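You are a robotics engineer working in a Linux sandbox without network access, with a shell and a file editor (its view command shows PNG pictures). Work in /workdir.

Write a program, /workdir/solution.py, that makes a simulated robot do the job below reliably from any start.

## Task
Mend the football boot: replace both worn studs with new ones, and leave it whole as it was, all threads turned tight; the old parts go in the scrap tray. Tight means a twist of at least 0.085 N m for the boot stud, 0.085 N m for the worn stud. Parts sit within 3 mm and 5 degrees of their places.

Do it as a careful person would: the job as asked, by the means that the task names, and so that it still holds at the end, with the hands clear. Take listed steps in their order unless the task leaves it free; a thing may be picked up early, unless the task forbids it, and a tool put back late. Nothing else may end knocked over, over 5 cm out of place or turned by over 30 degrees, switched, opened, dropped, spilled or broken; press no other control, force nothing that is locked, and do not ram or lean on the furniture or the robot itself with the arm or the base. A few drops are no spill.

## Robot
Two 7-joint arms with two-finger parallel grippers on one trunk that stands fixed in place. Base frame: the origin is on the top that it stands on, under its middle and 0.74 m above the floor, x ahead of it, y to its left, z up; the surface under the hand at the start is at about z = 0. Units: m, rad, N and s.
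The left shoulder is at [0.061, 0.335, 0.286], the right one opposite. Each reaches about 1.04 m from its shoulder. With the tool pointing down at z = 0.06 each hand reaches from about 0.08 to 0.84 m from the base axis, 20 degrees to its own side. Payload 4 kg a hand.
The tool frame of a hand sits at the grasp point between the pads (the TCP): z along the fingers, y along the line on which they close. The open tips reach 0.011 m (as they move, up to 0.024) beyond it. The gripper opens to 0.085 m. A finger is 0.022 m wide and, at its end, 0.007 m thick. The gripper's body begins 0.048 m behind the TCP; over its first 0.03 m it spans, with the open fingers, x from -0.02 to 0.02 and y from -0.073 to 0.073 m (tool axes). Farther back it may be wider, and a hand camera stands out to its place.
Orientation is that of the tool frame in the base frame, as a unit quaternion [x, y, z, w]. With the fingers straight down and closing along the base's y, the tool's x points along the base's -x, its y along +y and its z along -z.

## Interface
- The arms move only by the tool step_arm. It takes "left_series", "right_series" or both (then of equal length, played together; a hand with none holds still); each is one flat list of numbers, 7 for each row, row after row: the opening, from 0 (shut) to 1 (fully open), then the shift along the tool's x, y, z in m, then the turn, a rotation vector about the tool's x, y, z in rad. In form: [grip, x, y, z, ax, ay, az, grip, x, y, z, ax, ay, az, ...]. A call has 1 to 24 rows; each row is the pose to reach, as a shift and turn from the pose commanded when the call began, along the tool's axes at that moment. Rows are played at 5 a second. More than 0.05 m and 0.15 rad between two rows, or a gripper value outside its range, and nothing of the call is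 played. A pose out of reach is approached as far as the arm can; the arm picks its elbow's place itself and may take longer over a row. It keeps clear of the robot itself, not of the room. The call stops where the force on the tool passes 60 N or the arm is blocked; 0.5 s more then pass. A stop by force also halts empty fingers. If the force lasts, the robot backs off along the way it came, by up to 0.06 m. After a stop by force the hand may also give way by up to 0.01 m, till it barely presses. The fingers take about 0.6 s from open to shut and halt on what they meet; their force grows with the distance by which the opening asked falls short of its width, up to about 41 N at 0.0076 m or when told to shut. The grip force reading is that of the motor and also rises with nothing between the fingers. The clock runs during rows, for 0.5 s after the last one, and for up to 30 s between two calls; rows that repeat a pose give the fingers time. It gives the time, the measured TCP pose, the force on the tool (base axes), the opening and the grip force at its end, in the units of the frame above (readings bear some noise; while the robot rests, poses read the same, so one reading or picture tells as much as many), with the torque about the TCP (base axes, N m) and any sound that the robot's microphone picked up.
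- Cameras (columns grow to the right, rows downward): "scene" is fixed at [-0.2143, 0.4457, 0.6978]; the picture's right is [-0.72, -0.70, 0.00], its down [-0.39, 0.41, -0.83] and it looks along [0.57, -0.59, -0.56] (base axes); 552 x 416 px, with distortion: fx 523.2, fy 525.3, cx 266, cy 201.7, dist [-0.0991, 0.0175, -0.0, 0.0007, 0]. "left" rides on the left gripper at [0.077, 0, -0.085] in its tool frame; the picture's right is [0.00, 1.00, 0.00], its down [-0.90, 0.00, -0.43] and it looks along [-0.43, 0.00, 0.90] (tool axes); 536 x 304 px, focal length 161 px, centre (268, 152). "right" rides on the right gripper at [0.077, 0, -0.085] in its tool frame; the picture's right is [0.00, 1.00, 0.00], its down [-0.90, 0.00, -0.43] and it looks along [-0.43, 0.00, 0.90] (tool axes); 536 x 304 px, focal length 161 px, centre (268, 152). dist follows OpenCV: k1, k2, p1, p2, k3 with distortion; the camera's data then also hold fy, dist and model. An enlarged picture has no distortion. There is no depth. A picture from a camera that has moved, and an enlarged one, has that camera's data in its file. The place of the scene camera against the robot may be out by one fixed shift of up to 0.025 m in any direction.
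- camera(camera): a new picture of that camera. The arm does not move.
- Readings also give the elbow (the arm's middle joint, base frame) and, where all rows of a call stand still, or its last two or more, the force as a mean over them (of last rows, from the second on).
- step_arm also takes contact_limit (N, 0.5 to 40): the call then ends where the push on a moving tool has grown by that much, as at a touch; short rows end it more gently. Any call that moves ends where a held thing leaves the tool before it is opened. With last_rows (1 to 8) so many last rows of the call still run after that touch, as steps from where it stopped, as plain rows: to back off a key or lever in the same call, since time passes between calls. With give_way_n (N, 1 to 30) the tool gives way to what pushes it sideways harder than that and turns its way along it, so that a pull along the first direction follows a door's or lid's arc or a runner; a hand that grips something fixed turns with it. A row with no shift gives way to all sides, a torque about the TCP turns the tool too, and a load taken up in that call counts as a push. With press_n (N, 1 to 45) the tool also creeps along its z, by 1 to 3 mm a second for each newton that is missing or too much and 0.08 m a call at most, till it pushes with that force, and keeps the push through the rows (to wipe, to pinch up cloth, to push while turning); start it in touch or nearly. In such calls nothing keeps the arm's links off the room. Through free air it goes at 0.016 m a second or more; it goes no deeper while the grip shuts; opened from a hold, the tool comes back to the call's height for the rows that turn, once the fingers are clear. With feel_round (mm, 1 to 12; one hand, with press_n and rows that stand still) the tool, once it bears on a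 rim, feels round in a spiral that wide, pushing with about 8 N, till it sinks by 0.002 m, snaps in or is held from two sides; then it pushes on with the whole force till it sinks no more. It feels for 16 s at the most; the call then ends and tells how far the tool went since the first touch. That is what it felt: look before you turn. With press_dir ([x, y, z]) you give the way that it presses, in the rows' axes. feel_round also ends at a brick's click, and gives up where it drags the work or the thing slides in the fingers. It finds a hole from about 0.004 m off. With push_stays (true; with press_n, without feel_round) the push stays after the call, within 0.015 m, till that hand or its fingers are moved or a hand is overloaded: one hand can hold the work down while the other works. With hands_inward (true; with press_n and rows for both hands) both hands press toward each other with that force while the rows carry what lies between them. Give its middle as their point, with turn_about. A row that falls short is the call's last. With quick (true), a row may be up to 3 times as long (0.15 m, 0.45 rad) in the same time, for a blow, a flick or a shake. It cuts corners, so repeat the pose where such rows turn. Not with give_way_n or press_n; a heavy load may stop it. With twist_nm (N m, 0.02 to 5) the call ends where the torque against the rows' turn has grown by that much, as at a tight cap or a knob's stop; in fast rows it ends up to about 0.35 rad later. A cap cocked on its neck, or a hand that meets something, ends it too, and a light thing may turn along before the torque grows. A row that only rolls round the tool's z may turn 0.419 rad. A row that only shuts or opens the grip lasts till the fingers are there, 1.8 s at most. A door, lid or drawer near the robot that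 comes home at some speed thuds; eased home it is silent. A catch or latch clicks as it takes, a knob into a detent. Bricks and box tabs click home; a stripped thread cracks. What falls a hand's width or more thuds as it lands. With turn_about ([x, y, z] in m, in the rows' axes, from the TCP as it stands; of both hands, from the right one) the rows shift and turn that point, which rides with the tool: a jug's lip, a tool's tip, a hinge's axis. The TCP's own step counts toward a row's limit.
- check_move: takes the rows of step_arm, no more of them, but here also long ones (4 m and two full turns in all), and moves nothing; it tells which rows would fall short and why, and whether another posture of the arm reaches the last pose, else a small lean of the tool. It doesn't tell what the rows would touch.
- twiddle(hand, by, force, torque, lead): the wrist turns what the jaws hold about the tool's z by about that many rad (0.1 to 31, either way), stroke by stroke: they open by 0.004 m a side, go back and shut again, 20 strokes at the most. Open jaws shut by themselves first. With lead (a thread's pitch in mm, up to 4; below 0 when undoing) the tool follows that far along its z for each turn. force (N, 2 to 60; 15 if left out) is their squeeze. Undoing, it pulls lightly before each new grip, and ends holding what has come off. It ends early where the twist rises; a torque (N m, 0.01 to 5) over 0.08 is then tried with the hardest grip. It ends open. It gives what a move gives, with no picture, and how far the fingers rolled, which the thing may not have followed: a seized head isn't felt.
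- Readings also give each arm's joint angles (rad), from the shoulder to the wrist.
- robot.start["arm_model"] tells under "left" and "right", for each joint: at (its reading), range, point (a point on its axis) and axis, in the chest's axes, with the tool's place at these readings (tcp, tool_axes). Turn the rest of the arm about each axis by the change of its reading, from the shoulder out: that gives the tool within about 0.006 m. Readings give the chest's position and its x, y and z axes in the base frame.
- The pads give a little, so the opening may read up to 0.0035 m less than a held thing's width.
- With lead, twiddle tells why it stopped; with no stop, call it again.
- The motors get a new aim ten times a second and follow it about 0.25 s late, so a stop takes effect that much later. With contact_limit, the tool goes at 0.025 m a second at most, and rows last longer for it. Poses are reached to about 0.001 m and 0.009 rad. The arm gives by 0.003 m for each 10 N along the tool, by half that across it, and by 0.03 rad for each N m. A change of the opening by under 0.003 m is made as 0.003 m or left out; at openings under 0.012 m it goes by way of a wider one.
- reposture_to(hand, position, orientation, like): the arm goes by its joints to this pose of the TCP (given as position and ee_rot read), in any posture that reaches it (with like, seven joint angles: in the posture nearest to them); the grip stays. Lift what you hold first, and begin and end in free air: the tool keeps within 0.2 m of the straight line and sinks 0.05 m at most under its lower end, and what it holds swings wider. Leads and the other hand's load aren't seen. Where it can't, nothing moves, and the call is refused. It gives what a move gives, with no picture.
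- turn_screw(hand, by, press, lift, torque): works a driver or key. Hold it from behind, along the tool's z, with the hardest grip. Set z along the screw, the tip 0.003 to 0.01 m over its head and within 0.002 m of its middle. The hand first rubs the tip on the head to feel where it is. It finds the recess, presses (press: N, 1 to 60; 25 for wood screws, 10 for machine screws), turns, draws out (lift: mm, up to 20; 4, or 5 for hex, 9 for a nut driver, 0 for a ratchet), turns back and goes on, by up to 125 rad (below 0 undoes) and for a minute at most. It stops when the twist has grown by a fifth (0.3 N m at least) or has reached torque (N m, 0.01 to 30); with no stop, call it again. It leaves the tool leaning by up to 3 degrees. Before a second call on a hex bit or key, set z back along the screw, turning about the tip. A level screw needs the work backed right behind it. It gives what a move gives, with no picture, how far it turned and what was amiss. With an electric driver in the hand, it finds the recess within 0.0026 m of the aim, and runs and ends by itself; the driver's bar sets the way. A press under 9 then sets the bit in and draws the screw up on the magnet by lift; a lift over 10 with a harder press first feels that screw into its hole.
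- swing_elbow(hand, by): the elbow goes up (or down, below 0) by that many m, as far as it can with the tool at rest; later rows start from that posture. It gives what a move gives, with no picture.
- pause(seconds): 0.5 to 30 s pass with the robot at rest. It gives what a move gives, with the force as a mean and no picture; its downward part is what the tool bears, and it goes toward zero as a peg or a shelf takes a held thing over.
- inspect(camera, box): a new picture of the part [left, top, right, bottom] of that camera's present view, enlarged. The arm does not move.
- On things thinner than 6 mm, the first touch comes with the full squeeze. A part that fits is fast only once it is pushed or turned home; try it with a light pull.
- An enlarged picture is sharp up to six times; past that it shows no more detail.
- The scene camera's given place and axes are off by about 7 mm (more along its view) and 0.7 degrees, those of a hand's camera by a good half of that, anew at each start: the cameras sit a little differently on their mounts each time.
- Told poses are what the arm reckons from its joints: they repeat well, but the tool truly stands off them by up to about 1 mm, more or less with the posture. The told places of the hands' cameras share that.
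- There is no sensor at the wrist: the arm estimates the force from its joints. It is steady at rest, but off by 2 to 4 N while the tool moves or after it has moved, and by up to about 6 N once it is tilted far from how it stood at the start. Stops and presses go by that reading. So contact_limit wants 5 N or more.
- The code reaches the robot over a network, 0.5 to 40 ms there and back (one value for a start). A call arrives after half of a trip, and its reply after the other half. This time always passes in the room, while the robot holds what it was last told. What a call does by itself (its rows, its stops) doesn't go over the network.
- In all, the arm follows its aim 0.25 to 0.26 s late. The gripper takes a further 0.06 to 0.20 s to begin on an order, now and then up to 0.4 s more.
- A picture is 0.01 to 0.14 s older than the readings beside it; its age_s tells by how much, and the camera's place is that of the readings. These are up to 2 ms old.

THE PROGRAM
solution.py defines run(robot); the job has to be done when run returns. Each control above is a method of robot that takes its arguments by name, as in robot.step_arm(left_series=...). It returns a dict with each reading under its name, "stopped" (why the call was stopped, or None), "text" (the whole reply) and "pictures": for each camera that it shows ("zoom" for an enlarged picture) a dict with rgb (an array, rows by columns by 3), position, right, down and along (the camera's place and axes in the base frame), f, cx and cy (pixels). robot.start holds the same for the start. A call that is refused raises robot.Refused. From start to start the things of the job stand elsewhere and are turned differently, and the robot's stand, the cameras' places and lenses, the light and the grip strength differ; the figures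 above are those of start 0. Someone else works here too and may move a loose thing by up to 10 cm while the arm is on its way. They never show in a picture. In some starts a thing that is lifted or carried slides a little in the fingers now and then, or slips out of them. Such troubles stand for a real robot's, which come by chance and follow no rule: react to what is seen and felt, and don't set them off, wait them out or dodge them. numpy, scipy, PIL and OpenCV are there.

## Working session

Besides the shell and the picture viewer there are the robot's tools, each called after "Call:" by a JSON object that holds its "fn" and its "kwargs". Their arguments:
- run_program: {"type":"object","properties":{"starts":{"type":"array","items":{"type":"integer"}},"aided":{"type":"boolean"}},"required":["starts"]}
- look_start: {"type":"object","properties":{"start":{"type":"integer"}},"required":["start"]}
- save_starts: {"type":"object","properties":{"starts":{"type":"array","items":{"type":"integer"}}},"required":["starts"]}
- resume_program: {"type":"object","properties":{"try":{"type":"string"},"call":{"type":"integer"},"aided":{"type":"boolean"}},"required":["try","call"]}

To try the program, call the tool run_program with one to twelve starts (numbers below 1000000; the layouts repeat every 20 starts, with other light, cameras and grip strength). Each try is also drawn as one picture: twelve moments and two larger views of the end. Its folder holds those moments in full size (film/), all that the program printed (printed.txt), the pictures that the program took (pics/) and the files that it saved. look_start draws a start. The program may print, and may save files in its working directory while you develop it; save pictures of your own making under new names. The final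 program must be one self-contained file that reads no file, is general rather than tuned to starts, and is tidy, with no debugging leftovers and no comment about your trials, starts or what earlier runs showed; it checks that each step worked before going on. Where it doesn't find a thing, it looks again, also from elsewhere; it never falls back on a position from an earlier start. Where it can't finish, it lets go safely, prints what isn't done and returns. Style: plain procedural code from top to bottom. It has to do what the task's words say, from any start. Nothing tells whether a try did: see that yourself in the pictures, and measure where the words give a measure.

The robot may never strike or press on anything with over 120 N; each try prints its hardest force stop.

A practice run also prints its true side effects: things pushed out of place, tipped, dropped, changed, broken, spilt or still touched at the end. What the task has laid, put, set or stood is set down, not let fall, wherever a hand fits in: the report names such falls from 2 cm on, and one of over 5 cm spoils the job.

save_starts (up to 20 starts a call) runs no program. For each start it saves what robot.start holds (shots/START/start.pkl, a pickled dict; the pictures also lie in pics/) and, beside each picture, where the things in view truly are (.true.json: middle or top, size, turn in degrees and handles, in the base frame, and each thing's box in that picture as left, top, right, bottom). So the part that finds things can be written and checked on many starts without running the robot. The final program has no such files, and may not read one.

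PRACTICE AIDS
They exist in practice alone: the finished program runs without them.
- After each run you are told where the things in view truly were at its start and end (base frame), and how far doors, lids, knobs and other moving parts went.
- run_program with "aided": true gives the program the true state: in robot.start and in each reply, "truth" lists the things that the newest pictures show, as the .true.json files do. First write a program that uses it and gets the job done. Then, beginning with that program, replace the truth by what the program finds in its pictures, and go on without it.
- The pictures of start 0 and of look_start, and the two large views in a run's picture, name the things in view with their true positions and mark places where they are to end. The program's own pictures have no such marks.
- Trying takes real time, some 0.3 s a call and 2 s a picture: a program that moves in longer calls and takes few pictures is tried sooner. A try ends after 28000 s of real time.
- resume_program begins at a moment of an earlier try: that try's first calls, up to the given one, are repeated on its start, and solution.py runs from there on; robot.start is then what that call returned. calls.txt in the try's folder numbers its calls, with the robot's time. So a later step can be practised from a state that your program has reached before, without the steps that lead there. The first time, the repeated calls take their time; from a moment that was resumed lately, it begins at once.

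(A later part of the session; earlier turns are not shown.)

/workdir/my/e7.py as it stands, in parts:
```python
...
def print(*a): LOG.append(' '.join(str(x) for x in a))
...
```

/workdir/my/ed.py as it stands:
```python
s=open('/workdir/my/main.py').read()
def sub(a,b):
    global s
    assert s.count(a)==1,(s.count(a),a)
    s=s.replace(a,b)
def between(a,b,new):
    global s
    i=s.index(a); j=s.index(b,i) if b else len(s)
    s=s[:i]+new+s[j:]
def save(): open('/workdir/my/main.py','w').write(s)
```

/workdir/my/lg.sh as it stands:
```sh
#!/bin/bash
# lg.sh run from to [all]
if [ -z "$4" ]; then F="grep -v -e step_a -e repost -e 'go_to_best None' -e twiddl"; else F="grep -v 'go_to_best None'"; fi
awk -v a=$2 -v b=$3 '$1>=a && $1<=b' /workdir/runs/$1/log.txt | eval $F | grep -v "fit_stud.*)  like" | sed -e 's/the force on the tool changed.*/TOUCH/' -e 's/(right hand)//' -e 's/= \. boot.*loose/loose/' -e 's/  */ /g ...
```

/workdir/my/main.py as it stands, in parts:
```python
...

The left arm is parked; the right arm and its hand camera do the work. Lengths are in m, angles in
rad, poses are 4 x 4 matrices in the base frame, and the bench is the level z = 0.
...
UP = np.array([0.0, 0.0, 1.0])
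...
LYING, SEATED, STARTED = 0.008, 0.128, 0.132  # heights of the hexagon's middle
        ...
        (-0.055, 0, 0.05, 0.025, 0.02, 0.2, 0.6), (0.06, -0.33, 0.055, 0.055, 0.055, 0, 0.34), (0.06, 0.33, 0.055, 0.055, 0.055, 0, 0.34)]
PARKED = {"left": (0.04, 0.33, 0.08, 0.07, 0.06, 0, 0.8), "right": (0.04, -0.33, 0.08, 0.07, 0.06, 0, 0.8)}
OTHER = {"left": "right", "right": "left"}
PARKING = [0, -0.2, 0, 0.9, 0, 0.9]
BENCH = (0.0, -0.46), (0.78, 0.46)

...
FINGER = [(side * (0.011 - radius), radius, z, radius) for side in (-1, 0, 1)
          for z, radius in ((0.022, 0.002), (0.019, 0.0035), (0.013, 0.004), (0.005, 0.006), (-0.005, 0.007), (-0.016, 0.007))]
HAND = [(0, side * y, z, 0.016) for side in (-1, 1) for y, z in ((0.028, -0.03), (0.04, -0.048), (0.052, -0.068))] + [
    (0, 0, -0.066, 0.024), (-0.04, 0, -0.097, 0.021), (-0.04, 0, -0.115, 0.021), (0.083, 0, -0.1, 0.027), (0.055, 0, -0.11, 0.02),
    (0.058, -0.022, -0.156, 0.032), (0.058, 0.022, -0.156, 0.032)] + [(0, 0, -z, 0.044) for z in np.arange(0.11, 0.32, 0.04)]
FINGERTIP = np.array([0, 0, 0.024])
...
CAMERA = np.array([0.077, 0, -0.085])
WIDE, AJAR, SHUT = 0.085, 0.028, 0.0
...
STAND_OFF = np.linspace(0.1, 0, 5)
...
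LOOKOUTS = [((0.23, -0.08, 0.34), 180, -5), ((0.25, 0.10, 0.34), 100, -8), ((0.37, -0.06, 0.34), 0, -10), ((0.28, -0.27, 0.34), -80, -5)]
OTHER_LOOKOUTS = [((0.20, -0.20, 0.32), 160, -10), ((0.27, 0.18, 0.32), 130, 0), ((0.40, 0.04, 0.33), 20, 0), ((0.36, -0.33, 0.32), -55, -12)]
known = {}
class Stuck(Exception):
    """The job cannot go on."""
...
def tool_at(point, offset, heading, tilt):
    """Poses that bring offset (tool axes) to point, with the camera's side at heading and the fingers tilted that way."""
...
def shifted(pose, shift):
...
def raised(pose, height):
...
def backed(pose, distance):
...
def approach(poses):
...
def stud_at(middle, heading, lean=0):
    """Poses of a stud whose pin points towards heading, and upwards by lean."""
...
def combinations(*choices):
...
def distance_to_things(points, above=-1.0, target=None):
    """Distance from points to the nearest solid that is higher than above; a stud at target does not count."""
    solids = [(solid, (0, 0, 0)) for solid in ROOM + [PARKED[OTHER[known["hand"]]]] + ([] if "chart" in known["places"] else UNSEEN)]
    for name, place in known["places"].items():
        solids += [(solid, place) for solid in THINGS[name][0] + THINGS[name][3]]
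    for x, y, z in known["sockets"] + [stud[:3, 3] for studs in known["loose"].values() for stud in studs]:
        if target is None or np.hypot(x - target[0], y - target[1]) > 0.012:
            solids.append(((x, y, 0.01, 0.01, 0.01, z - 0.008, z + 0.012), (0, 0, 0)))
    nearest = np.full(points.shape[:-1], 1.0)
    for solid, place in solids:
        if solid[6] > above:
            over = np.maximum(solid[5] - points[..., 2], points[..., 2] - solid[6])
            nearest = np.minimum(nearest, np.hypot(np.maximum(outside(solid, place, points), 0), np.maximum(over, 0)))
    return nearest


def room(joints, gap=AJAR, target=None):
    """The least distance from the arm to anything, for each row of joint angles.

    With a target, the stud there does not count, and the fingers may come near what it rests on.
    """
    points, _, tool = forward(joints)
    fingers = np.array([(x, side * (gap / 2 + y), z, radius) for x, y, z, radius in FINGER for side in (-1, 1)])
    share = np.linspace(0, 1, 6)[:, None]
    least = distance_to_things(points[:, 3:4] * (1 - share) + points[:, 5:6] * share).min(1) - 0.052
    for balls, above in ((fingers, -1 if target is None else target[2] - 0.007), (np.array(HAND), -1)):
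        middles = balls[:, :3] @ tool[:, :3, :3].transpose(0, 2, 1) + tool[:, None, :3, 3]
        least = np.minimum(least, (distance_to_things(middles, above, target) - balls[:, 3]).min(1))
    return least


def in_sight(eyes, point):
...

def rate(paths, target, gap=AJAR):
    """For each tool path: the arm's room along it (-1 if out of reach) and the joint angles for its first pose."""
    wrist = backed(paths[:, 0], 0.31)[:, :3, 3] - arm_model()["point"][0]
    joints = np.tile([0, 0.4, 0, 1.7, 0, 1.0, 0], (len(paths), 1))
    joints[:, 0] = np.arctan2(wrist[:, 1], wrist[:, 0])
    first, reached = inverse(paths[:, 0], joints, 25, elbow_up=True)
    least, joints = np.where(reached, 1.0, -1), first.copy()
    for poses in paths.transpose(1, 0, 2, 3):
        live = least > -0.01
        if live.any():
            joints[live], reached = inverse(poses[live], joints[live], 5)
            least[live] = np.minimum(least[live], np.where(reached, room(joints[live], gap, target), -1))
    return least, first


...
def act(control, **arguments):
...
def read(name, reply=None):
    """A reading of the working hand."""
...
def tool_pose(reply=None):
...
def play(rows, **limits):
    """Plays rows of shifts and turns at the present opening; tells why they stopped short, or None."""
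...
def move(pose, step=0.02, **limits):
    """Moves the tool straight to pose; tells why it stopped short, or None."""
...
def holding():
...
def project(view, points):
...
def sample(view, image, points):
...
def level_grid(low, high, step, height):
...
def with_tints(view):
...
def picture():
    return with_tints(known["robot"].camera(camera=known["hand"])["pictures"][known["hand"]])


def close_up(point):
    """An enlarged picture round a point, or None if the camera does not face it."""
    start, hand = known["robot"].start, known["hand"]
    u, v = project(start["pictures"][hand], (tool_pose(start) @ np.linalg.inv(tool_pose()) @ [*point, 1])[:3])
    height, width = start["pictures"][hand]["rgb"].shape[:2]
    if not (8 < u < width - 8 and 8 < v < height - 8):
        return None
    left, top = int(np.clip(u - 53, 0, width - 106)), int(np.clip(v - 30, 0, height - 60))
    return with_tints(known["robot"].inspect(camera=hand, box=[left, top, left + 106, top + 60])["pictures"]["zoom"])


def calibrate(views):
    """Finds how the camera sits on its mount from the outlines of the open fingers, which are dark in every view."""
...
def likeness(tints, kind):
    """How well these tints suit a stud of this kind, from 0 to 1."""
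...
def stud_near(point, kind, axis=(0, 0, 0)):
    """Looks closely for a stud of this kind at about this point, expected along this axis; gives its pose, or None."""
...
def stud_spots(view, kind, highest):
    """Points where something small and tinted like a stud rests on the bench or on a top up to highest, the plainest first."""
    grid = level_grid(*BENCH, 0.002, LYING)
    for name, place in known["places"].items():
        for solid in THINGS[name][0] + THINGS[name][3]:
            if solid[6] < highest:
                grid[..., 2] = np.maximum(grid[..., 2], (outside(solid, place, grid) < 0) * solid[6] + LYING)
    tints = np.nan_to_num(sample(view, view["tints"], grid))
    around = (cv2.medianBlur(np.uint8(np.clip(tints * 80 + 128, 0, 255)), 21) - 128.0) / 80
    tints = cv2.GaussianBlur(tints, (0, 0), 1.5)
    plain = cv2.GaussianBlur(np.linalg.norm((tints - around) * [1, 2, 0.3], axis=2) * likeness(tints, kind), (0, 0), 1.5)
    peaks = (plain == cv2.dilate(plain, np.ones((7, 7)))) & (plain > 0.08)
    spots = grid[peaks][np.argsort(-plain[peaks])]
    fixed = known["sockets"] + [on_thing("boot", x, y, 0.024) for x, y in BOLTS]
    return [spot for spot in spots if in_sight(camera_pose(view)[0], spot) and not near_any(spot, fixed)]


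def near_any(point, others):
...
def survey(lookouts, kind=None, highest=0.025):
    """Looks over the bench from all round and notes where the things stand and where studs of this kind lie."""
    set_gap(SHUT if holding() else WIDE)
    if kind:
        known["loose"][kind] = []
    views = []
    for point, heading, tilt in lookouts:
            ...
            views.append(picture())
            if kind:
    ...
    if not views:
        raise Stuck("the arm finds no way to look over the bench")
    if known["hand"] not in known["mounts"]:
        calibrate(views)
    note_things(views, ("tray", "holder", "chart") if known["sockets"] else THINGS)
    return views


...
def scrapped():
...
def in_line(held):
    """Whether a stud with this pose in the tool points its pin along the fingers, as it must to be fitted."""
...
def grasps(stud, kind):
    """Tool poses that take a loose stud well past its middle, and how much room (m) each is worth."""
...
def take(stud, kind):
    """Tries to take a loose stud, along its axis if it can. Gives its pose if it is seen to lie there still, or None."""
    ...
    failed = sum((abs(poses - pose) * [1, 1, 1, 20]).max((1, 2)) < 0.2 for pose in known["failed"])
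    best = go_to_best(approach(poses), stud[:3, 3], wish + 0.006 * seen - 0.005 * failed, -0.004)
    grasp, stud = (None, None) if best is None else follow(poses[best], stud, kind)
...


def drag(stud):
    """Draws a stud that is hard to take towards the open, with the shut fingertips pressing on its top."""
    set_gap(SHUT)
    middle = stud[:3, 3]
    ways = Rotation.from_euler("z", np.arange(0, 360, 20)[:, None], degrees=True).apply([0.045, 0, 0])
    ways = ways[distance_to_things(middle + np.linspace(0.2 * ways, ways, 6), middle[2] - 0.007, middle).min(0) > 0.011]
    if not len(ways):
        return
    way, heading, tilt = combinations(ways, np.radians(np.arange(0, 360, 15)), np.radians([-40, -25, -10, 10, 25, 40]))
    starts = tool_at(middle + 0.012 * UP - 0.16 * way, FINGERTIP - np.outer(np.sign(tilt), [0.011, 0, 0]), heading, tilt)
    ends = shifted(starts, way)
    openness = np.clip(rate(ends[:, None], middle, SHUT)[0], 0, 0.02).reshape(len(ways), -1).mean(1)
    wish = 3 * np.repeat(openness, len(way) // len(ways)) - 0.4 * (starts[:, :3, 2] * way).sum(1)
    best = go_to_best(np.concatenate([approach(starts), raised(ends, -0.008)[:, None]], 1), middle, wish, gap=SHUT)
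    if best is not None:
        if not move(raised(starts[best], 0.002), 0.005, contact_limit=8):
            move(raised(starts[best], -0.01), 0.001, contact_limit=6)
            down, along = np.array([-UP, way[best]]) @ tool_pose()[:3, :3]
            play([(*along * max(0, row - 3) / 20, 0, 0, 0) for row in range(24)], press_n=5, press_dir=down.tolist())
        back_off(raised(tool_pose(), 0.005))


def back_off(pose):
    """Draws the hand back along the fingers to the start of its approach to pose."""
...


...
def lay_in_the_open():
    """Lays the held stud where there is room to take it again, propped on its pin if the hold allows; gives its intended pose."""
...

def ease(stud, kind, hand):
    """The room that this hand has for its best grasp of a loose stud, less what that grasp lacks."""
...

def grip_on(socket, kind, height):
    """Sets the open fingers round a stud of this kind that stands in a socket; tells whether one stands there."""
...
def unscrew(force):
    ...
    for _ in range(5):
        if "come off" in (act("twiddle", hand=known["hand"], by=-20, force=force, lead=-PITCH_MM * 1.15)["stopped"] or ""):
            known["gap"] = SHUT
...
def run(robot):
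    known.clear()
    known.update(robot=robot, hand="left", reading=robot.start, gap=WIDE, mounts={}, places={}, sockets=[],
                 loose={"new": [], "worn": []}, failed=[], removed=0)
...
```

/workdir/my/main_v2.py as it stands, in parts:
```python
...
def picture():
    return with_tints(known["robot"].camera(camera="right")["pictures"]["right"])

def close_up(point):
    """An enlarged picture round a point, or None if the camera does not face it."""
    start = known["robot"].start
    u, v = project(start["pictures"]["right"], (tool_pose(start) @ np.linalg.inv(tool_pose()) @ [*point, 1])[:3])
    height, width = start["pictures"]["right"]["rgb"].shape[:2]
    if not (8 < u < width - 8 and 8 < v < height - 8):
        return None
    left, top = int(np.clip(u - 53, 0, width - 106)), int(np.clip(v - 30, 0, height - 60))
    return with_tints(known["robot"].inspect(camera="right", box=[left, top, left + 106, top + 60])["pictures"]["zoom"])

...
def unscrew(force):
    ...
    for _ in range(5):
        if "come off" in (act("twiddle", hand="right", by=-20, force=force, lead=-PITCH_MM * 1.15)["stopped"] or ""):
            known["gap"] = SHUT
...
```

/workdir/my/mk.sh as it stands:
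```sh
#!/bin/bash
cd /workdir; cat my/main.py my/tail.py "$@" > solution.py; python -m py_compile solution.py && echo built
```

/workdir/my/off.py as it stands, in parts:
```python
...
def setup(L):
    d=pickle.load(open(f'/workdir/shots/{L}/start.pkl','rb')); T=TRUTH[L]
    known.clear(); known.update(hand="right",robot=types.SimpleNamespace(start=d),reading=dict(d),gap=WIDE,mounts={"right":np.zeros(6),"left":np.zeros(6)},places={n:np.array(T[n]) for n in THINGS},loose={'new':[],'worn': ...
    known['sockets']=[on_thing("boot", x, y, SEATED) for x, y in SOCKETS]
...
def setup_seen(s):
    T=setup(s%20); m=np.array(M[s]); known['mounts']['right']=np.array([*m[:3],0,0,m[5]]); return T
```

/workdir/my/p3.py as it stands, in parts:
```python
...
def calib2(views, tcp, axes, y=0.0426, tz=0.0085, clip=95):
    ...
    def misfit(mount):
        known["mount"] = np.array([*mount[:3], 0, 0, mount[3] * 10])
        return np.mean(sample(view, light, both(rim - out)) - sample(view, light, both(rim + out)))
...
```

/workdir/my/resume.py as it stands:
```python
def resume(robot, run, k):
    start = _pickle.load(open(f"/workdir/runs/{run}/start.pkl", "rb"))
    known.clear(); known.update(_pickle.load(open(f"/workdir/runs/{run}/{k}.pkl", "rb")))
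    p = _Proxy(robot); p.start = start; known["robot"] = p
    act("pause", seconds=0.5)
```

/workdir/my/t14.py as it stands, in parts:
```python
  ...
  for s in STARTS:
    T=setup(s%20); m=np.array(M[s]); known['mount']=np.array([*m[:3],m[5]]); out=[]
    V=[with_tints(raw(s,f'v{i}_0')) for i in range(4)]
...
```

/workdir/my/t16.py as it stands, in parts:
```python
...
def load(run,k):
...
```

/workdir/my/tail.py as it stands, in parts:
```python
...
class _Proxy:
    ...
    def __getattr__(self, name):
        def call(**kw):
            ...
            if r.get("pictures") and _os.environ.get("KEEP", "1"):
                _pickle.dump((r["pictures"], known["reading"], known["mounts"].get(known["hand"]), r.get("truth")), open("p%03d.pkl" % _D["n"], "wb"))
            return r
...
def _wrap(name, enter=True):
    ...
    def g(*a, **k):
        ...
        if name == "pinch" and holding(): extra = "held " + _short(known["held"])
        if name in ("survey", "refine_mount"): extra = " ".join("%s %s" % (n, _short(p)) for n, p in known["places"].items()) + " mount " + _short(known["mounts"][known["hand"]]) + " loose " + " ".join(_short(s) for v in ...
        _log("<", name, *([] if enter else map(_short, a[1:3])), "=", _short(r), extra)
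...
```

```bash
cd /workdir/my && W=200 ./lg.sh 024_start31 0 100 all
```

```text
 1 287 - pause 280.4 -270.1 339.9 g85.1 F [0.3, 0.7, -0.5] 
 1 287 > drag P(237.9 59.9 8.0 h108 l12)
 2 289 - step_a 280.4 -270.1 339.8 g0.0 F [0.2, 0.7, -0.5] 
 3 292 - repost 313.7 -140.9 281.8 g0.0 F [-1.0, -0.2, -0.9] 
 4 294 - repost 202.1 57.1 216.7 g0.0 F [0.9, -1.5, -1.0] 
 5 296 - repost 202.4 57.6 136.6 g0.0 F [0.0, -0.4, 0.6] 
 5 296 < go_to_best [0.2379 0.0599 0.0080] . = 436 of 1296 room 5 tool P(202.2 72.8 38.4 h-180 l65) q [ 1.5 0.5 -0. 2. 0.7 0.8 -2. ]
 6 300 - step_a 244.5 57.3 48.4 g0.0 F [-0.7, -0.5, 0.1] 
 7 304 - step_a 245.3 57.3 38.2 g0.0 F [-0.4, -0.1, 2.6] 
 8 309 - step_a 204.9 71.7 26.2 g0.0 F [4.0, -1.9, 5.8] 
 9 310 - step_a 199.6 72.2 34.5 g0.0 F [-0.3, -0.3, -3.3] 
 10 314 - step_a 162.5 72.2 121.9 g0.0 F [-1.4, -0.8, -3.2] 
 10 314 < drag = None 
 11 316 - step_a 162.5 72.3 121.7 g85.1 F [-1.4, -0.8, -3.3] 
 14 316 < fit_stud new [0.1880 0.0620 0.0080] = (P(187.9 63.9 8.0 h126 l-0),0.594) TRUE boot [0.189, 0.063, 0.008] y36.0 t90 like 0.90 0.06
 17 316 loose P(187.9 63.9 8.0 h126 l-0)
 17 316 > drag P(187.9 63.9 8.0 h126 l-0)
 18 322 - step_a 162.5 72.3 121.7 g0.0 F [-1.4, -0.7, -3.2] 
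 19 325 - repost 164.0 88.7 137.1 g0.0 F [-1.4, -0.8, -0.6] 
 19 325 < go_to_best [0.1879 0.0639 0.0080] . = 1138 of 2592 room 21 tool P(158.8 88.3 38.4 h135 l65) q [ 1.6 0.7 0. 1.6 0.3 1.2 -2.5]
 20 330 - step_a 193.1 60.0 48.5 g0.0 F [-1.5, -1.9, 1.6] 
 21 333 - step_a 193.4 59.6 40.9 g0.0 F [-0.4, -2.4, 1.7] stopped in row 13 : TOUCH
 22 338 - step_a 160.4 87.2 26.1 g0.0 F [2.6, -4.3, 6.5] 
 23 339 - step_a 156.7 90.1 35.0 g0.0 F [-1.8, -1.8, -2.5] 
 24 343 - step_a 130.3 116.8 121.4 g0.0 F [-0.1, -1.1, -1.7] 
 24 343 < drag = None 
 25 345 - step_a 130.0 116.7 121.3 g84.7 F [-0.2, -1.2, -1.7] 
 29 345 loose P(17.9 60.2 8.0 h-102 l12)
 29 345 > drag P(17.9 60.2 8.0 h-102 l12)
 30 350 - step_a 130.0 116.7 121.2 g0.0 F [-0.2, -1.2, -1.8] 
 30 350 < go_to_best [0.0179 0.0602 0.0080] . = None 
 30 350 < drag = None 
 31 352 - step_a 129.9 116.7 121.1 g84.7 F [-0.2, -1.2, -1.7] 
 35 352 loose P(21.0 59.5 8.0 h-102 l12)
```

```bash
cd /workdir && python - <<'E'
exec(open('my/ed.py').read())
sub('''    starts = tool_at(middle + 0.012 * UP - 0.16 * way, FINGERTIP''','''    behind = -0.16 * way - 4.5 * way * (way @ stud[:3, 2])[:, None] ** 2 / 0.045
    starts = tool_at(middle + 0.012 * UP + behind, FINGERTIP''')
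save()
E
cat > my/t25.py <<'E'
exec(open('my/off.py').read())
import sys
rng=np.random.default_rng(int(sys.argv[1]))
def best_room(stud):
    poses,wish=grasps(stud,'new'); seen = in_sight((backed(poses, STAND_OFF[0]) @ [*CAMERA, 1])[:, :3], stud[:3, 3])
    sp,J=rate(approach(poses),stud[:3,3]); m=np.where(sp>-.004,np.minimum(sp,.015)+3*np.minimum(sp-.004,0)+wish+.006*seen,-9); b=m.argmax()
    return sp[b]
R={}
def go_to_best(paths, target, wish=0.0, least_room=0.001, gap=AJAR):
    space, joints = rate(paths, target, gap)
    merit = np.where(space>=least_room,np.minimum(space, 0.015) + 3 * np.minimum(space - 0.004, 0) + wish,-9)
    b=merit.argmax(); R['way']=None if merit[b]<-8 else paths[b,-1,:3,3]-paths[b,-2,:3,3]; R['rake']=-(paths[b,-1,:2,2]@(paths[b,-1,:2,3]-paths[b,-2,:2,3]))/.045; R['sp']=space[b]
def set_gap(g): pass
n=0;hard=0
for it in range(int(sys.argv[2])):
    L=rng.integers(20); T=setup(L); k=rng.integers(2); base=known['loose']['new'].pop(k)
    while True:
        a=rng.uniform(0,7); p=base[:3,3]+rng.uniform(0.02,.1)*np.array([np.cos(a),np.sin(a),0])
        if distance_to_things(p,0.001)>0.012: break
    stud=stud_at(p,rng.uniform(0,7)); n+=1
    r=best_room(stud)
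    if r>0.004: continue
    hard+=1; o='L%d rel boot %s abs %s r%.0f left %.0f'%(L,np.round((p[:2]-T['boot'][:2])*1000),np.round(p[:2]*1000),r*1e3,ease(stud,'new','left')*1e3)
    for d in range(3):
        R['way']=None; drag(stud)
        if R['way'] is None: o+=' NO DRAG'; break
        stud=stud_at(stud[:3,3]+R['way']*[1,1,0],rng.uniform(0,7)); r=best_room(stud)
        o+=' -> %s rake %.1f sp%.0f r%.0f'%(np.round(R['way'][:2]*1000),R['rake'],R['sp']*1e3,r*1e3)
        if r>0.004: break
    print(o,flush=True)
print(n,hard)
E
time (python my/t25.py 1 60 > /tmp/b.txt & python my/t25.py 2 60 > /tmp/c.txt; wait); cat /tmp/b.txt /tmp/c.txt
```

```text
L18 rel boot [ 36. -55.] abs [338. -55.] r-23 left -10 NO DRAG
L7 rel boot [-81.  27.] abs [121. -73.] r-1000 left -9 NO DRAG
L13 rel boot [ -37. -149.] abs [ 265. -149.] r2 left 6 -> [45.  0.] rake 0.3 sp4 r16
L13 rel boot [-25. -71.] abs [277. -71.] r-44 left -10 NO DRAG
L15 rel boot [  17. -170.] abs [ 269. -120.] r-1 left 6 -> [45.  0.] rake 0.5 sp9 r16
L2 rel boot [ 61. -46.] abs [ 313. -146.] r4 left 3 -> [ -8. -44.] rake 0.0 sp2 r4 -> [23. 39.] rake -0.2 sp4 r5
L4 rel boot [ -11. -139.] abs [ 291. -239.] r3 left -2 -> [-34. -29.] rake 0.3 sp4 r1 -> [45.  0.] rake 0.5 sp5 r5
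L7 rel boot [ 55. -22.] abs [ 257. -122.] r-4 left -5 -> [  8. -44.] rake 0.3 sp1 r17
L4 rel boot [ -26. -151.] abs [ 276. -251.] r1 left 4 -> [45.  0.] rake 0.2 sp15 r10
L15 rel boot [ 30. -87.] abs [282. -37.] r2 left 2 NO DRAG
L16 rel boot [-140. -190.] abs [ 162. -240.] r-2 left 7 -> [ 8. 44.] rake 0.6 sp8 r28
L4 rel boot [ -61. -102.] abs [ 241. -202.] r-1 left -3 NO DRAG
60 12
L2 rel boot [-146. -173.] abs [ 106. -273.] r1 left -12 -> [-34.  29.] rake 0.4 sp7 r16
L7 rel boot [-83.  35.] abs [119. -65.] r-16 left -10 NO DRAG
L0 rel boot [ 144. -234.] abs [ 446. -234.] r3 left 4 NO DRAG
L13 rel boot [ -12. -119.] abs [ 290. -119.] r0 left -4 NO DRAG
L4 rel boot [-70.   7.] abs [232. -93.] r3 left 2 -> [-34.  29.] rake 0.6 sp6 r9
L16 rel boot [ 12. -44.] abs [314. -94.] r-20 left -10 NO DRAG
L12 rel boot [-35. -97.] abs [267. -97.] r-1000 left -10 NO DRAG
60 7
real	1m52.054s
user	3m18.978s
sys	0m3.271s
```

```bash
cd /workdir && python - <<'E'
exec(open('my/ed.py').read())
between('def drag(stud):','def back_off','''def drag(stud):
    """Rakes a stud that is hard to take towards the open, with the lower edge of the shut fingertips."""
    set_gap(SHUT)
    middle, bearings = stud[:3, 3], np.radians(np.arange(0, 360, 15))
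    bearing, askew, side, tilt = combinations(bearings, np.radians([0, -15, 15, -30, 30]), (1, -1), np.radians([5, 15, 25, 35, 50, 65]))
    way = np.column_stack([np.cos(bearing), np.sin(bearing), 0 * bearing])
    behind = 0.007 + 0.009 * (way @ stud[:3, 2])[:, None] ** 2
    starts = tool_at(middle + 0.012 * UP - behind * way, FINGERTIP - np.outer(side, [0.011, 0, 0]), bearing + askew + (side > 0) * np.pi, side * tilt)
    ends = shifted(starts, 0.045 * way - 0.008 * UP)
    blocked = distance_to_things(middle + np.linspace(0.01 * way, 0.05 * way, 6), middle[2] - 0.007, middle).min(0) < 0.011
    openness = np.clip(rate(ends[:, None], middle, SHUT)[0], 0, 0.02).reshape(len(bearings), -1).mean(1)
    wish = 2 * np.repeat(openness, len(way) // len(bearings)) - 0.01 * abs(askew) - 0.01 * abs(tilt - 0.4)
    starts, ends, way, wish = starts[~blocked], ends[~blocked], way[~blocked], wish[~blocked]
    best = go_to_best(np.concatenate([approach(starts), ends[:, None]], 1), middle, wish, gap=SHUT) if len(way) else None
    if best is not None:
        if not move(raised(starts[best], 0.002), 0.005, contact_limit=8):
            move(raised(starts[best], -0.012), 0.001, contact_limit=6)
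            down, along = np.array([-UP, 0.045 * way[best]]) @ tool_pose()[:3, :3]
            play([(*along * max(0, row - 3) / 20, 0, 0, 0) for row in range(24)], press_n=5, press_dir=down.tolist())
        back_off(raised(tool_pose(), 0.005))


''')
save()
E
time (python my/t25.py 1 60 > /tmp/b.txt & python my/t25.py 2 60 > /tmp/c.txt; wait); cat /tmp/b.txt /tmp/c.txt
```

```text
L18 rel boot [ 36. -55.] abs [338. -55.] r-23 left -10 NO DRAG
L7 rel boot [-81.  27.] abs [121. -73.] r-1000 left -9 NO DRAG
L13 rel boot [ -37. -149.] abs [ 265. -149.] r2 left 6 -> [ 39. -23.] rake 0.7 sp2 r0 -> [45.  0.] rake 0.4 sp2 r5
L2 rel boot [ 61. -46.] abs [ 313. -146.] r4 left 3 NO DRAG
L15 rel boot [  55. -219.] abs [ 307. -169.] r-0 left -0 -> [12. 43.] rake 0.3 sp4 r16
L17 rel boot [ -93. -202.] abs [ 159. -252.] r2 left 6 -> [-12.  43.] rake 0.8 sp3 r8
L4 rel boot [ -11. -139.] abs [ 291. -239.] r3 left -2 NO DRAG
L2 rel boot [ -90. -213.] abs [ 162. -313.] r1 left 5 NO DRAG
L11 rel boot [ -28. -141.] abs [ 274. -141.] r1 left -1 -> [-12. -43.] rake 0.7 sp5 r29
L18 rel boot [ 53. -45.] abs [355. -45.] r-0 left -5 NO DRAG
L12 rel boot [ -42. -141.] abs [ 260. -141.] r1 left -0 NO DRAG
L3 rel boot [-69.  -4.] abs [233. -54.] r3 left 1 -> [-43.  12.] rake 0.4 sp5 r15
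L7 rel boot [ 55. -22.] abs [ 257. -122.] r-4 left -5 NO DRAG
L16 rel boot [-140. -190.] abs [ 162. -240.] r-2 left 7 -> [ 0. 45.] rake 0.6 sp5 r22
L4 rel boot [ -61. -102.] abs [ 241. -202.] r-1 left -3 NO DRAG
60 15
L2 rel boot [-146. -173.] abs [ 106. -273.] r1 left -12 -> [-22.  39.] rake 0.7 sp4 r22
L7 rel boot [-83.  35.] abs [119. -65.] r-16 left -10 NO DRAG
L0 rel boot [ 144. -234.] abs [ 446. -234.] r3 left 4 NO DRAG
L13 rel boot [ -12. -119.] abs [ 290. -119.] r0 left -4 NO DRAG
L4 rel boot [-70.   7.] abs [232. -93.] r3 left 2 -> [-39.  22.] rake 0.4 sp6 r13
L16 rel boot [ 12. -44.] abs [314. -94.] r-20 left -10 NO DRAG
L12 rel boot [-35. -97.] abs [267. -97.] r-1000 left -10 NO DRAG
60 7
real	1m33.881s
user	2m53.724s
sys	0m0.750s
```

```bash
cd /workdir && python - <<'E'
exec(open('my/ed.py').read())
between('def drag(stud):','def back_off','''def drag(stud):
    """Rakes a stud that is hard to take towards the open with the shut fingertips, which slide on the bench behind it."""
    set_gap(SHUT)
    middle, bearings = stud[:3, 3], np.radians(np.arange(0, 360, 15))
    bearing, askew, side, tilt = combinations(bearings, np.radians(np.arange(-180, 180, 20)), (1, -1), np.radians([5, 15, 25, 35, 50, 65]))
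    way = 0.045 * np.column_stack([np.cos(bearing), np.sin(bearing), 0 * bearing])
    behind = 0.007 + 0.009 * (way @ stud[:3, 2] / 0.045) ** 2 + np.hypot(0.011 * np.cos(askew) * np.cos(tilt), 0.008 * np.sin(askew))
    tips = middle + np.outer(0.012 + 0.011 * np.sin(tilt), UP) - behind[:, None] * way / 0.045
    starts = tool_at(tips, FINGERTIP, bearing + askew + (side > 0) * np.pi, side * tilt)
    paths = np.concatenate([approach(starts), shifted(starts, way - 0.008 * UP)[:, None]], 1)
    openness = np.clip(rate(paths[:, -1:], middle, SHUT)[0], 0, 0.02).reshape(len(bearings), -1).mean(1)
    wish = 2 * np.repeat(openness, len(way) // len(bearings)) - 0.008 * abs(askew) * (0.3 + tilt) - 0.01 * abs(tilt - 0.4)
    free = np.flatnonzero(distance_to_things(middle + np.linspace(0.2 * way, 1.1 * way, 6), middle[2] - 0.007, middle).min(0) > 0.011)
    best = go_to_best(paths[free], middle, wish[free], -0.001, SHUT) if len(free) else None
    if best is not None:
        start, way = starts[free[best]], way[free[best]]
        if not move(raised(start, 0.002), 0.005, contact_limit=8):
            move(raised(start, -0.012), 0.001, contact_limit=6)
            down, along = np.array([-UP, way]) @ start[:3, :3]
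            play([(*along * max(0, row - 3) / 20, 0, 0, 0) for row in range(24)], press_n=5, press_dir=down.tolist())
        back_off(raised(tool_pose(), 0.005))


''')
save()
E
time (python my/t25.py 1 60 > /tmp/b.txt & python my/t25.py 2 60 > /tmp/c.txt; wait); cat /tmp/b.txt /tmp/c.txt
```

```text
L18 rel boot [ 36. -55.] abs [338. -55.] r-23 left -10 NO DRAG
L7 rel boot [-81.  27.] abs [121. -73.] r-1000 left -9 -> [12. 43.] rake -0.0 sp-0 r-26 NO DRAG
L13 rel boot [-25. -71.] abs [277. -71.] r-44 left -10 NO DRAG
L15 rel boot [  17. -170.] abs [ 269. -120.] r-1 left 6 -> [45.  0.] rake 0.4 sp5 r16
L2 rel boot [ 61. -46.] abs [ 313. -146.] r4 left 3 -> [-12. -43.] rake 0.1 sp4 r4 -> [12. 43.] rake 0.1 sp8 r3 -> [12. 43.] rake 0.2 sp3 r5
L1 rel boot [ -35. -166.] abs [ 267. -116.] r4 left 5 -> [45.  0.] rake 0.1 sp5 r4
L2 rel boot [ -90. -213.] abs [ 162. -313.] r1 left 5 -> [  0. -45.] rake 0.4 sp0 r5
L7 rel boot [-101.   54.] abs [101. -46.] r-3 left -4 -> [-32. -32.] rake 0.0 sp2 r0 -> [-39. -23.] rake 0.0 sp6 r11
L13 rel boot [-38. -24.] abs [264. -24.] r-16 left -10 NO DRAG
L3 rel boot [-69.  -4.] abs [233. -54.] r3 left 1 -> [-45.   0.] rake 0.4 sp7 r13
L7 rel boot [ 55. -22.] abs [ 257. -122.] r-4 left -5 -> [  0. -45.] rake 0.1 sp6 r15
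L4 rel boot [ -26. -151.] abs [ 276. -251.] r1 left 4 -> [43. 12.] rake 0.1 sp15 r14
L15 rel boot [ 30. -87.] abs [282. -37.] r2 left 2 -> [43. 12.] rake -0.2 sp1 r13
L9 rel boot [-29. 160.] abs [273. 210.] r-0 left -2 -> [-45.   0.] rake 0.2 sp4 r8
L6 rel boot [-18. -80.] abs [284.  20.] r-30 left -10 NO DRAG
L16 rel boot [ -88. -156.] abs [ 214. -206.] r1 left 8 -> [-12.  43.] rake 0.5 sp8 r16
60 16
L2 rel boot [-146. -173.] abs [ 106. -273.] r1 left -12 -> [-32.  32.] rake 0.6 sp8 r18
L7 rel boot [-83.  35.] abs [119. -65.] r-16 left -10 NO DRAG
L0 rel boot [ 144. -234.] abs [ 446. -234.] r3 left 4 -> [ 0. 45.] rake 0.4 sp5 r5
L12 rel boot [-35. -97.] abs [267. -97.] r-1000 left -10 NO DRAG
60 4
real	1m53.705s
user	3m2.363s
sys	0m0.990s
```

```bash
cd /workdir/runs/024_start31/pics && ls | tr '\n' ' '; python -c "
from PIL import Image
import glob
fs=sorted(glob.glob('*.png'))
import pickle
ims=[]
for n in (26,27,28,29):
    p=pickle.load(open('../p%03d.pkl'%n,'rb'))[0]
    ims.append(Image.fromarray(list(p.values())[0]['rgb']))
w,h=ims[0].size
o=Image.new('RGB',(w*2,h*2))
for i,im in enumerate(ims): o.paste(im,((i%2)*w,(i//2)*h))
o.save('/workdir/m.png')
"
```

```text
178_zoom.json 178_zoom.png 191_right.json 191_right.png 192_zoom.json 192_zoom.png 193_zoom.json 193_zoom.png 195_zoom.json 195_zoom.png 196_zoom.json 196_zoom.png 197_zoom.json 197_zoom.png 207_right.json 207_right.png 208_zoom.json 208_zoom.png 209_zoom.json 209_zoom.png 210_zoom.json 210_zoom.png 213_right.json 213_right.png 214_zoom.json 214_zoom.png 215_zoom.json 215_zoom.png 216_zoom.json 216_zoom.png 
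```

View /workdir/m.png

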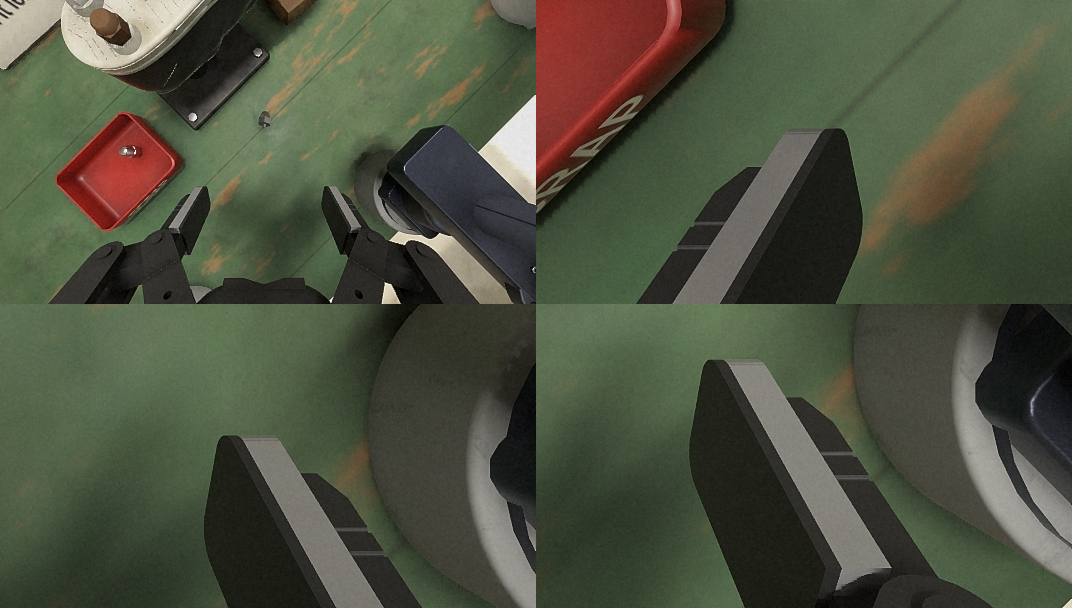

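```bash
cd /workdir && python - <<'E'
exec(open('my/ed.py').read())
sub('''The left arm is parked; the right arm''','''The left arm is parked; the right arm''')
sub('''PARKED = {"left": (0.04, 0.33, 0.08, 0.07, 0.06, 0, 0.8), "right": (0.04, -0.33, 0.08, 0.07, 0.06, 0, 0.8)}
OTHER = {"left": "right", "right": "left"}
PARKING = [0, -0.2, 0, 0.9, 0, 0.9]
''','''PARKED_ARM = [(0.04, 0.33, 0.08, 0.07, 0.06, 0, 0.8)]
PARKING = [0, -0.2, 0, 0.9, 0, 0.9]
''')
sub('''ROOM + [PARKED[OTHER[known["hand"]]]] + (''','''ROOM + PARKED_ARM + (''')
s=s.replace('known["mounts"][known["hand"]]','known["mount"]')
sub('''    if known["hand"] not in known["mounts"]:
        calibrate(views)''','''    if "mount" not in known:
        calibrate(views)''')
sub('gap=WIDE, mounts={}, places','gap=WIDE, places')
sub('''    return with_tints(known["robot"].camera(camera=known["hand"])["pictures"][known["hand"]])''','''    return with_tints(known["robot"].camera(camera="right")["pictures"]["right"])''')
sub('''    start, hand = known["robot"].start, known["hand"]
    u, v = project(start["pictures"][hand], (tool_pose(start) @ np.linalg.inv(tool_pose()) @ [*point, 1])[:3])
    height, width = start["pictures"][hand]["rgb"].shape[:2]
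''','''    start = known["robot"].start
    u, v = project(start["pictures"]["right"], (tool_pose(start) @ np.linalg.inv(tool_pose()) @ [*point, 1])[:3])
    height, width = start["pictures"]["right"]["rgb"].shape[:2]
''')
sub('inspect(camera=hand,','inspect(camera="right",')
s=s.replace('act("twiddle", hand=known["hand"]','act("twiddle", hand="right"')
sub('''def room(joints, gap=AJAR, target=None):''','''def finger_balls(gap):
    return np.array([(x, side * (gap / 2 + y), z, radius) for x, y, z, radius in FINGER for side in (-1, 1)])


def room(joints, gap=AJAR, target=None):''')
sub('''    fingers = np.array([(x, side * (gap / 2 + y), z, radius) for x, y, z, radius in FINGER for side in (-1, 1)])
    share''','''    share''')
sub('''((fingers, -1 if target is None else target[2] - 0.007), (np.array(HAND), -1))''','''((finger_balls(gap), -1 if target is None else target[2] - 0.007), (np.array(LINKS + HAND), -1))''')
sub('''HAND = [(0, side * y, z, 0.016) for side in (-1, 1) for y, z in ((0.028, -0.03), (0.04, -0.048), (0.052, -0.068))] + [
    (0, 0, -0.066, 0.024), (-0.04, 0, -0.097, 0.021), (-0.04, 0, -0.115, 0.021), (0.083, 0, -0.1, 0.027), (0.055, 0, -0.11, 0.02),
    (0.058,''','''LINKS = [(0, side * y, z, 0.016) for side in (-1, 1) for y, z in ((0.028, -0.03), (0.04, -0.048), (0.052, -0.068))]
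HAND = [(0, 0, -0.066, 0.024), (-0.04, 0, -0.097, 0.021), (-0.04, 0, -0.115, 0.021), (0.083, 0, -0.1, 0.027), (0.055, 0, -0.11, 0.02),
        (0.058,''')
sub('''def rate(paths''','''def behind_fingers(point):
    """Whether the hand's own fingers hide this point from its camera."""
    x, y, z = (np.linalg.inv(tool_pose()) @ [*point, 1])[:3] - CAMERA
    _, aside, ahead = CAMERA + np.linspace(-0.09, -0.064, 9)[:, None] / min(x, -1e-6) * [x, y, z]).T
    from_pad = abs(aside) - read("finger_gap") / 2
    return ((ahead < -0.015) & (abs(aside) < 0.08) | (ahead < 0.027 - 0.15 * read("finger_gap")) & (abs(from_pad - 0.006) < 0.009)).any()


def rate(paths'''.replace("_, aside, ahead = CAMERA +","_, aside, ahead = (CAMERA +"))
sub('''and not near_any(spot, fixed)]''','''and not behind_fingers(spot) and not near_any(spot, fixed)]''')
between('def ease(stud','def grip_on','''def secure(stud, kind):
    """Takes a loose stud, and tells whether it did. A new one is laid down and taken again till it is held in line."""
    misses = 0
    for _ in range(12):
        stud = take(stud, kind)
        misses = 0 if holding() else misses + 1
        if holding():
            if kind == "worn" or in_line(known["held"]):
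                return True
            laid = lay_in_the_open()
            stud = stud_near(laid[:3, 3], kind, laid[:3, 2])
        if stud is None:
            break
        if misses == 3:
            drag(stud)
            break
    return False


def fetch(kind, wanted):
    """Finds a loose stud of this kind that is wanted and takes it; a worn one only if the tray lacks one."""
    for lookouts, highest in ((LOOKOUTS, 0.025), (OTHER_LOOKOUTS, 0.025), (LOOKOUTS, 0.12), (OTHER_LOOKOUTS, 0.12)) * 3:
        survey(lookouts, kind, highest)
        if kind == "worn" and scrapped() >= known["removed"]:
            return False
        for stud in sorted(filter(wanted, known["loose"][kind]), key=lambda stud: -distance_to_things(stud[:3, 3], 0, stud[:3, 3])):
            if secure(stud, kind):
                return True
    raise Stuck(f"no loose {kind} stud can be found and taken")


''')
sub('wish + 0.006 * seen - 0.005 * failed, -0.004)','wish + 0.006 * seen - 0.005 * failed, 0)')
save()
t=open('my/tail.py').read()
t=t.replace('known["mounts"].get(known["hand"])','known.get("mount")').replace('known["mounts"][known["hand"]]','known["mount"]')
open('my/tail.py','w').write(t)
t=open('my/off.py').read()
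t=t.replace('mounts={"right":np.zeros(6),"left":np.zeros(6)}','mount=np.zeros(6)').replace("known['mounts']['right']","known['mount']")
open('my/off.py','w').write(t)
t=open('my/resume.py').read()
t=t.replace('    p = _Proxy','    if "mounts" in known: known["mount"] = known.pop("mounts")["right"]\n    p = _Proxy')
open('my/resume.py','w').write(t)
E
cat > my/t26.py <<'E'
exec(open('my/off.py').read())
import sys,glob
run=sys.argv[1]; n=int(sys.argv[2])
setup(11)
k=pickle.load(open('runs/022_start31/k152_take.pkl','rb')); known.update(k); known['mount']=k['mounts']['right']
pics,reading,mount,truth=pickle.load(open(f'runs/{run}/p{n:03d}.pkl','rb')); known['reading']=reading
view=with_tints(pics['right'])
grid = level_grid(*BENCH, 0.002, LYING)
tints = np.nan_to_num(sample(view, view["tints"], grid))
around = (cv2.medianBlur(np.uint8(np.clip(tints * 80 + 128, 0, 255)), 21) - 128.0) / 80
tints = cv2.GaussianBlur(tints, (0, 0), 1.5)
plain = cv2.GaussianBlur(np.linalg.norm((tints - around) * [1, 2, 0.3], axis=2) * likeness(tints, 'new'), (0, 0), 1.5)
i,j=95,int((0.061+0.46)/.002)
print(plain[i-3:i+4,j-3:j+4].round(3)); print(tints[i,j],around[i,j])
print(stud_spots(view,'new',.025))
im=view['rgb'].copy()
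for p in level_grid((0,-.1),(.3,.3),.004,LYING).reshape(-1,3):
    if behind_fingers(p):
        u,v=project(view,p); cv2.circle(im,(int(u),int(v)),0,(255,255,0))
from PIL import Image
Image.fromarray(im).resize((1072,608)).save('m.png')
E
python my/t26.py 024_start31 26
```

```text
[[0.096 0.116 0.123 0.115 0.098 0.078 0.059]
 [0.123 0.151 0.162 0.153 0.128 0.098 0.069]
 [0.14  0.176 0.193 0.185 0.154 0.115 0.077]
 [0.145 0.187 0.209 0.203 0.172 0.127 0.084]
 [0.139 0.18  0.205 0.203 0.174 0.13  0.085]
 [0.121 0.157 0.182 0.183 0.159 0.12  0.079]
 [0.096 0.123 0.143 0.145 0.128 0.098 0.066]]
[ 0.167  0.214 -0.198] [0.037 0.087 0.113]
[array([0.19 , 0.058, 0.008]), array([0.296, 0.226, 0.012]), array([0.254, 0.034, 0.024]), array([0.256, 0.092, 0.024])]
```

View /workdir/m.png

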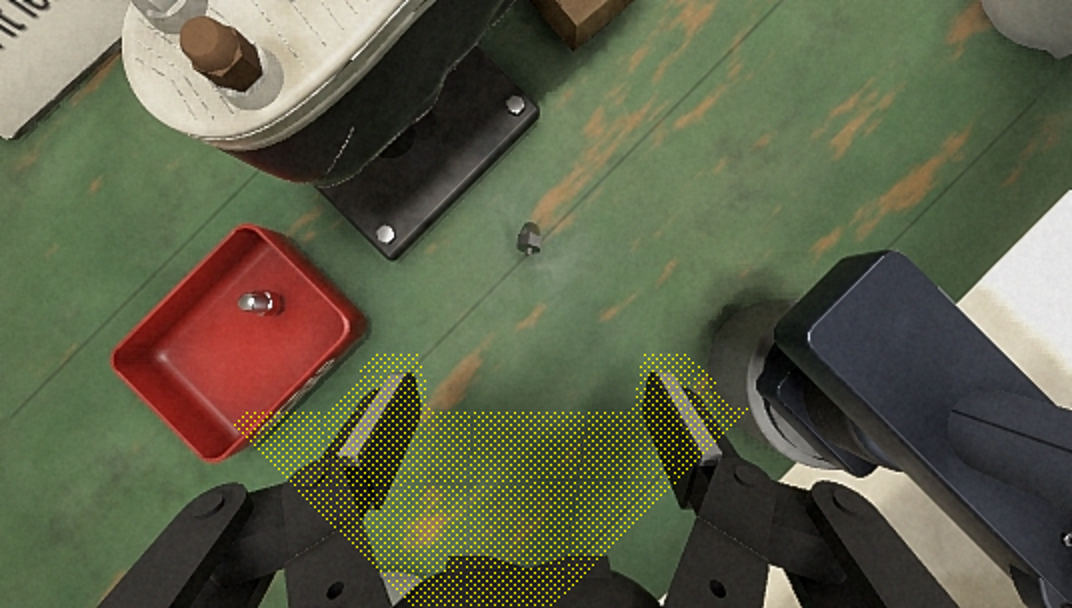

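```bash
cd /workdir && my/mk.sh
```

```text
built
```

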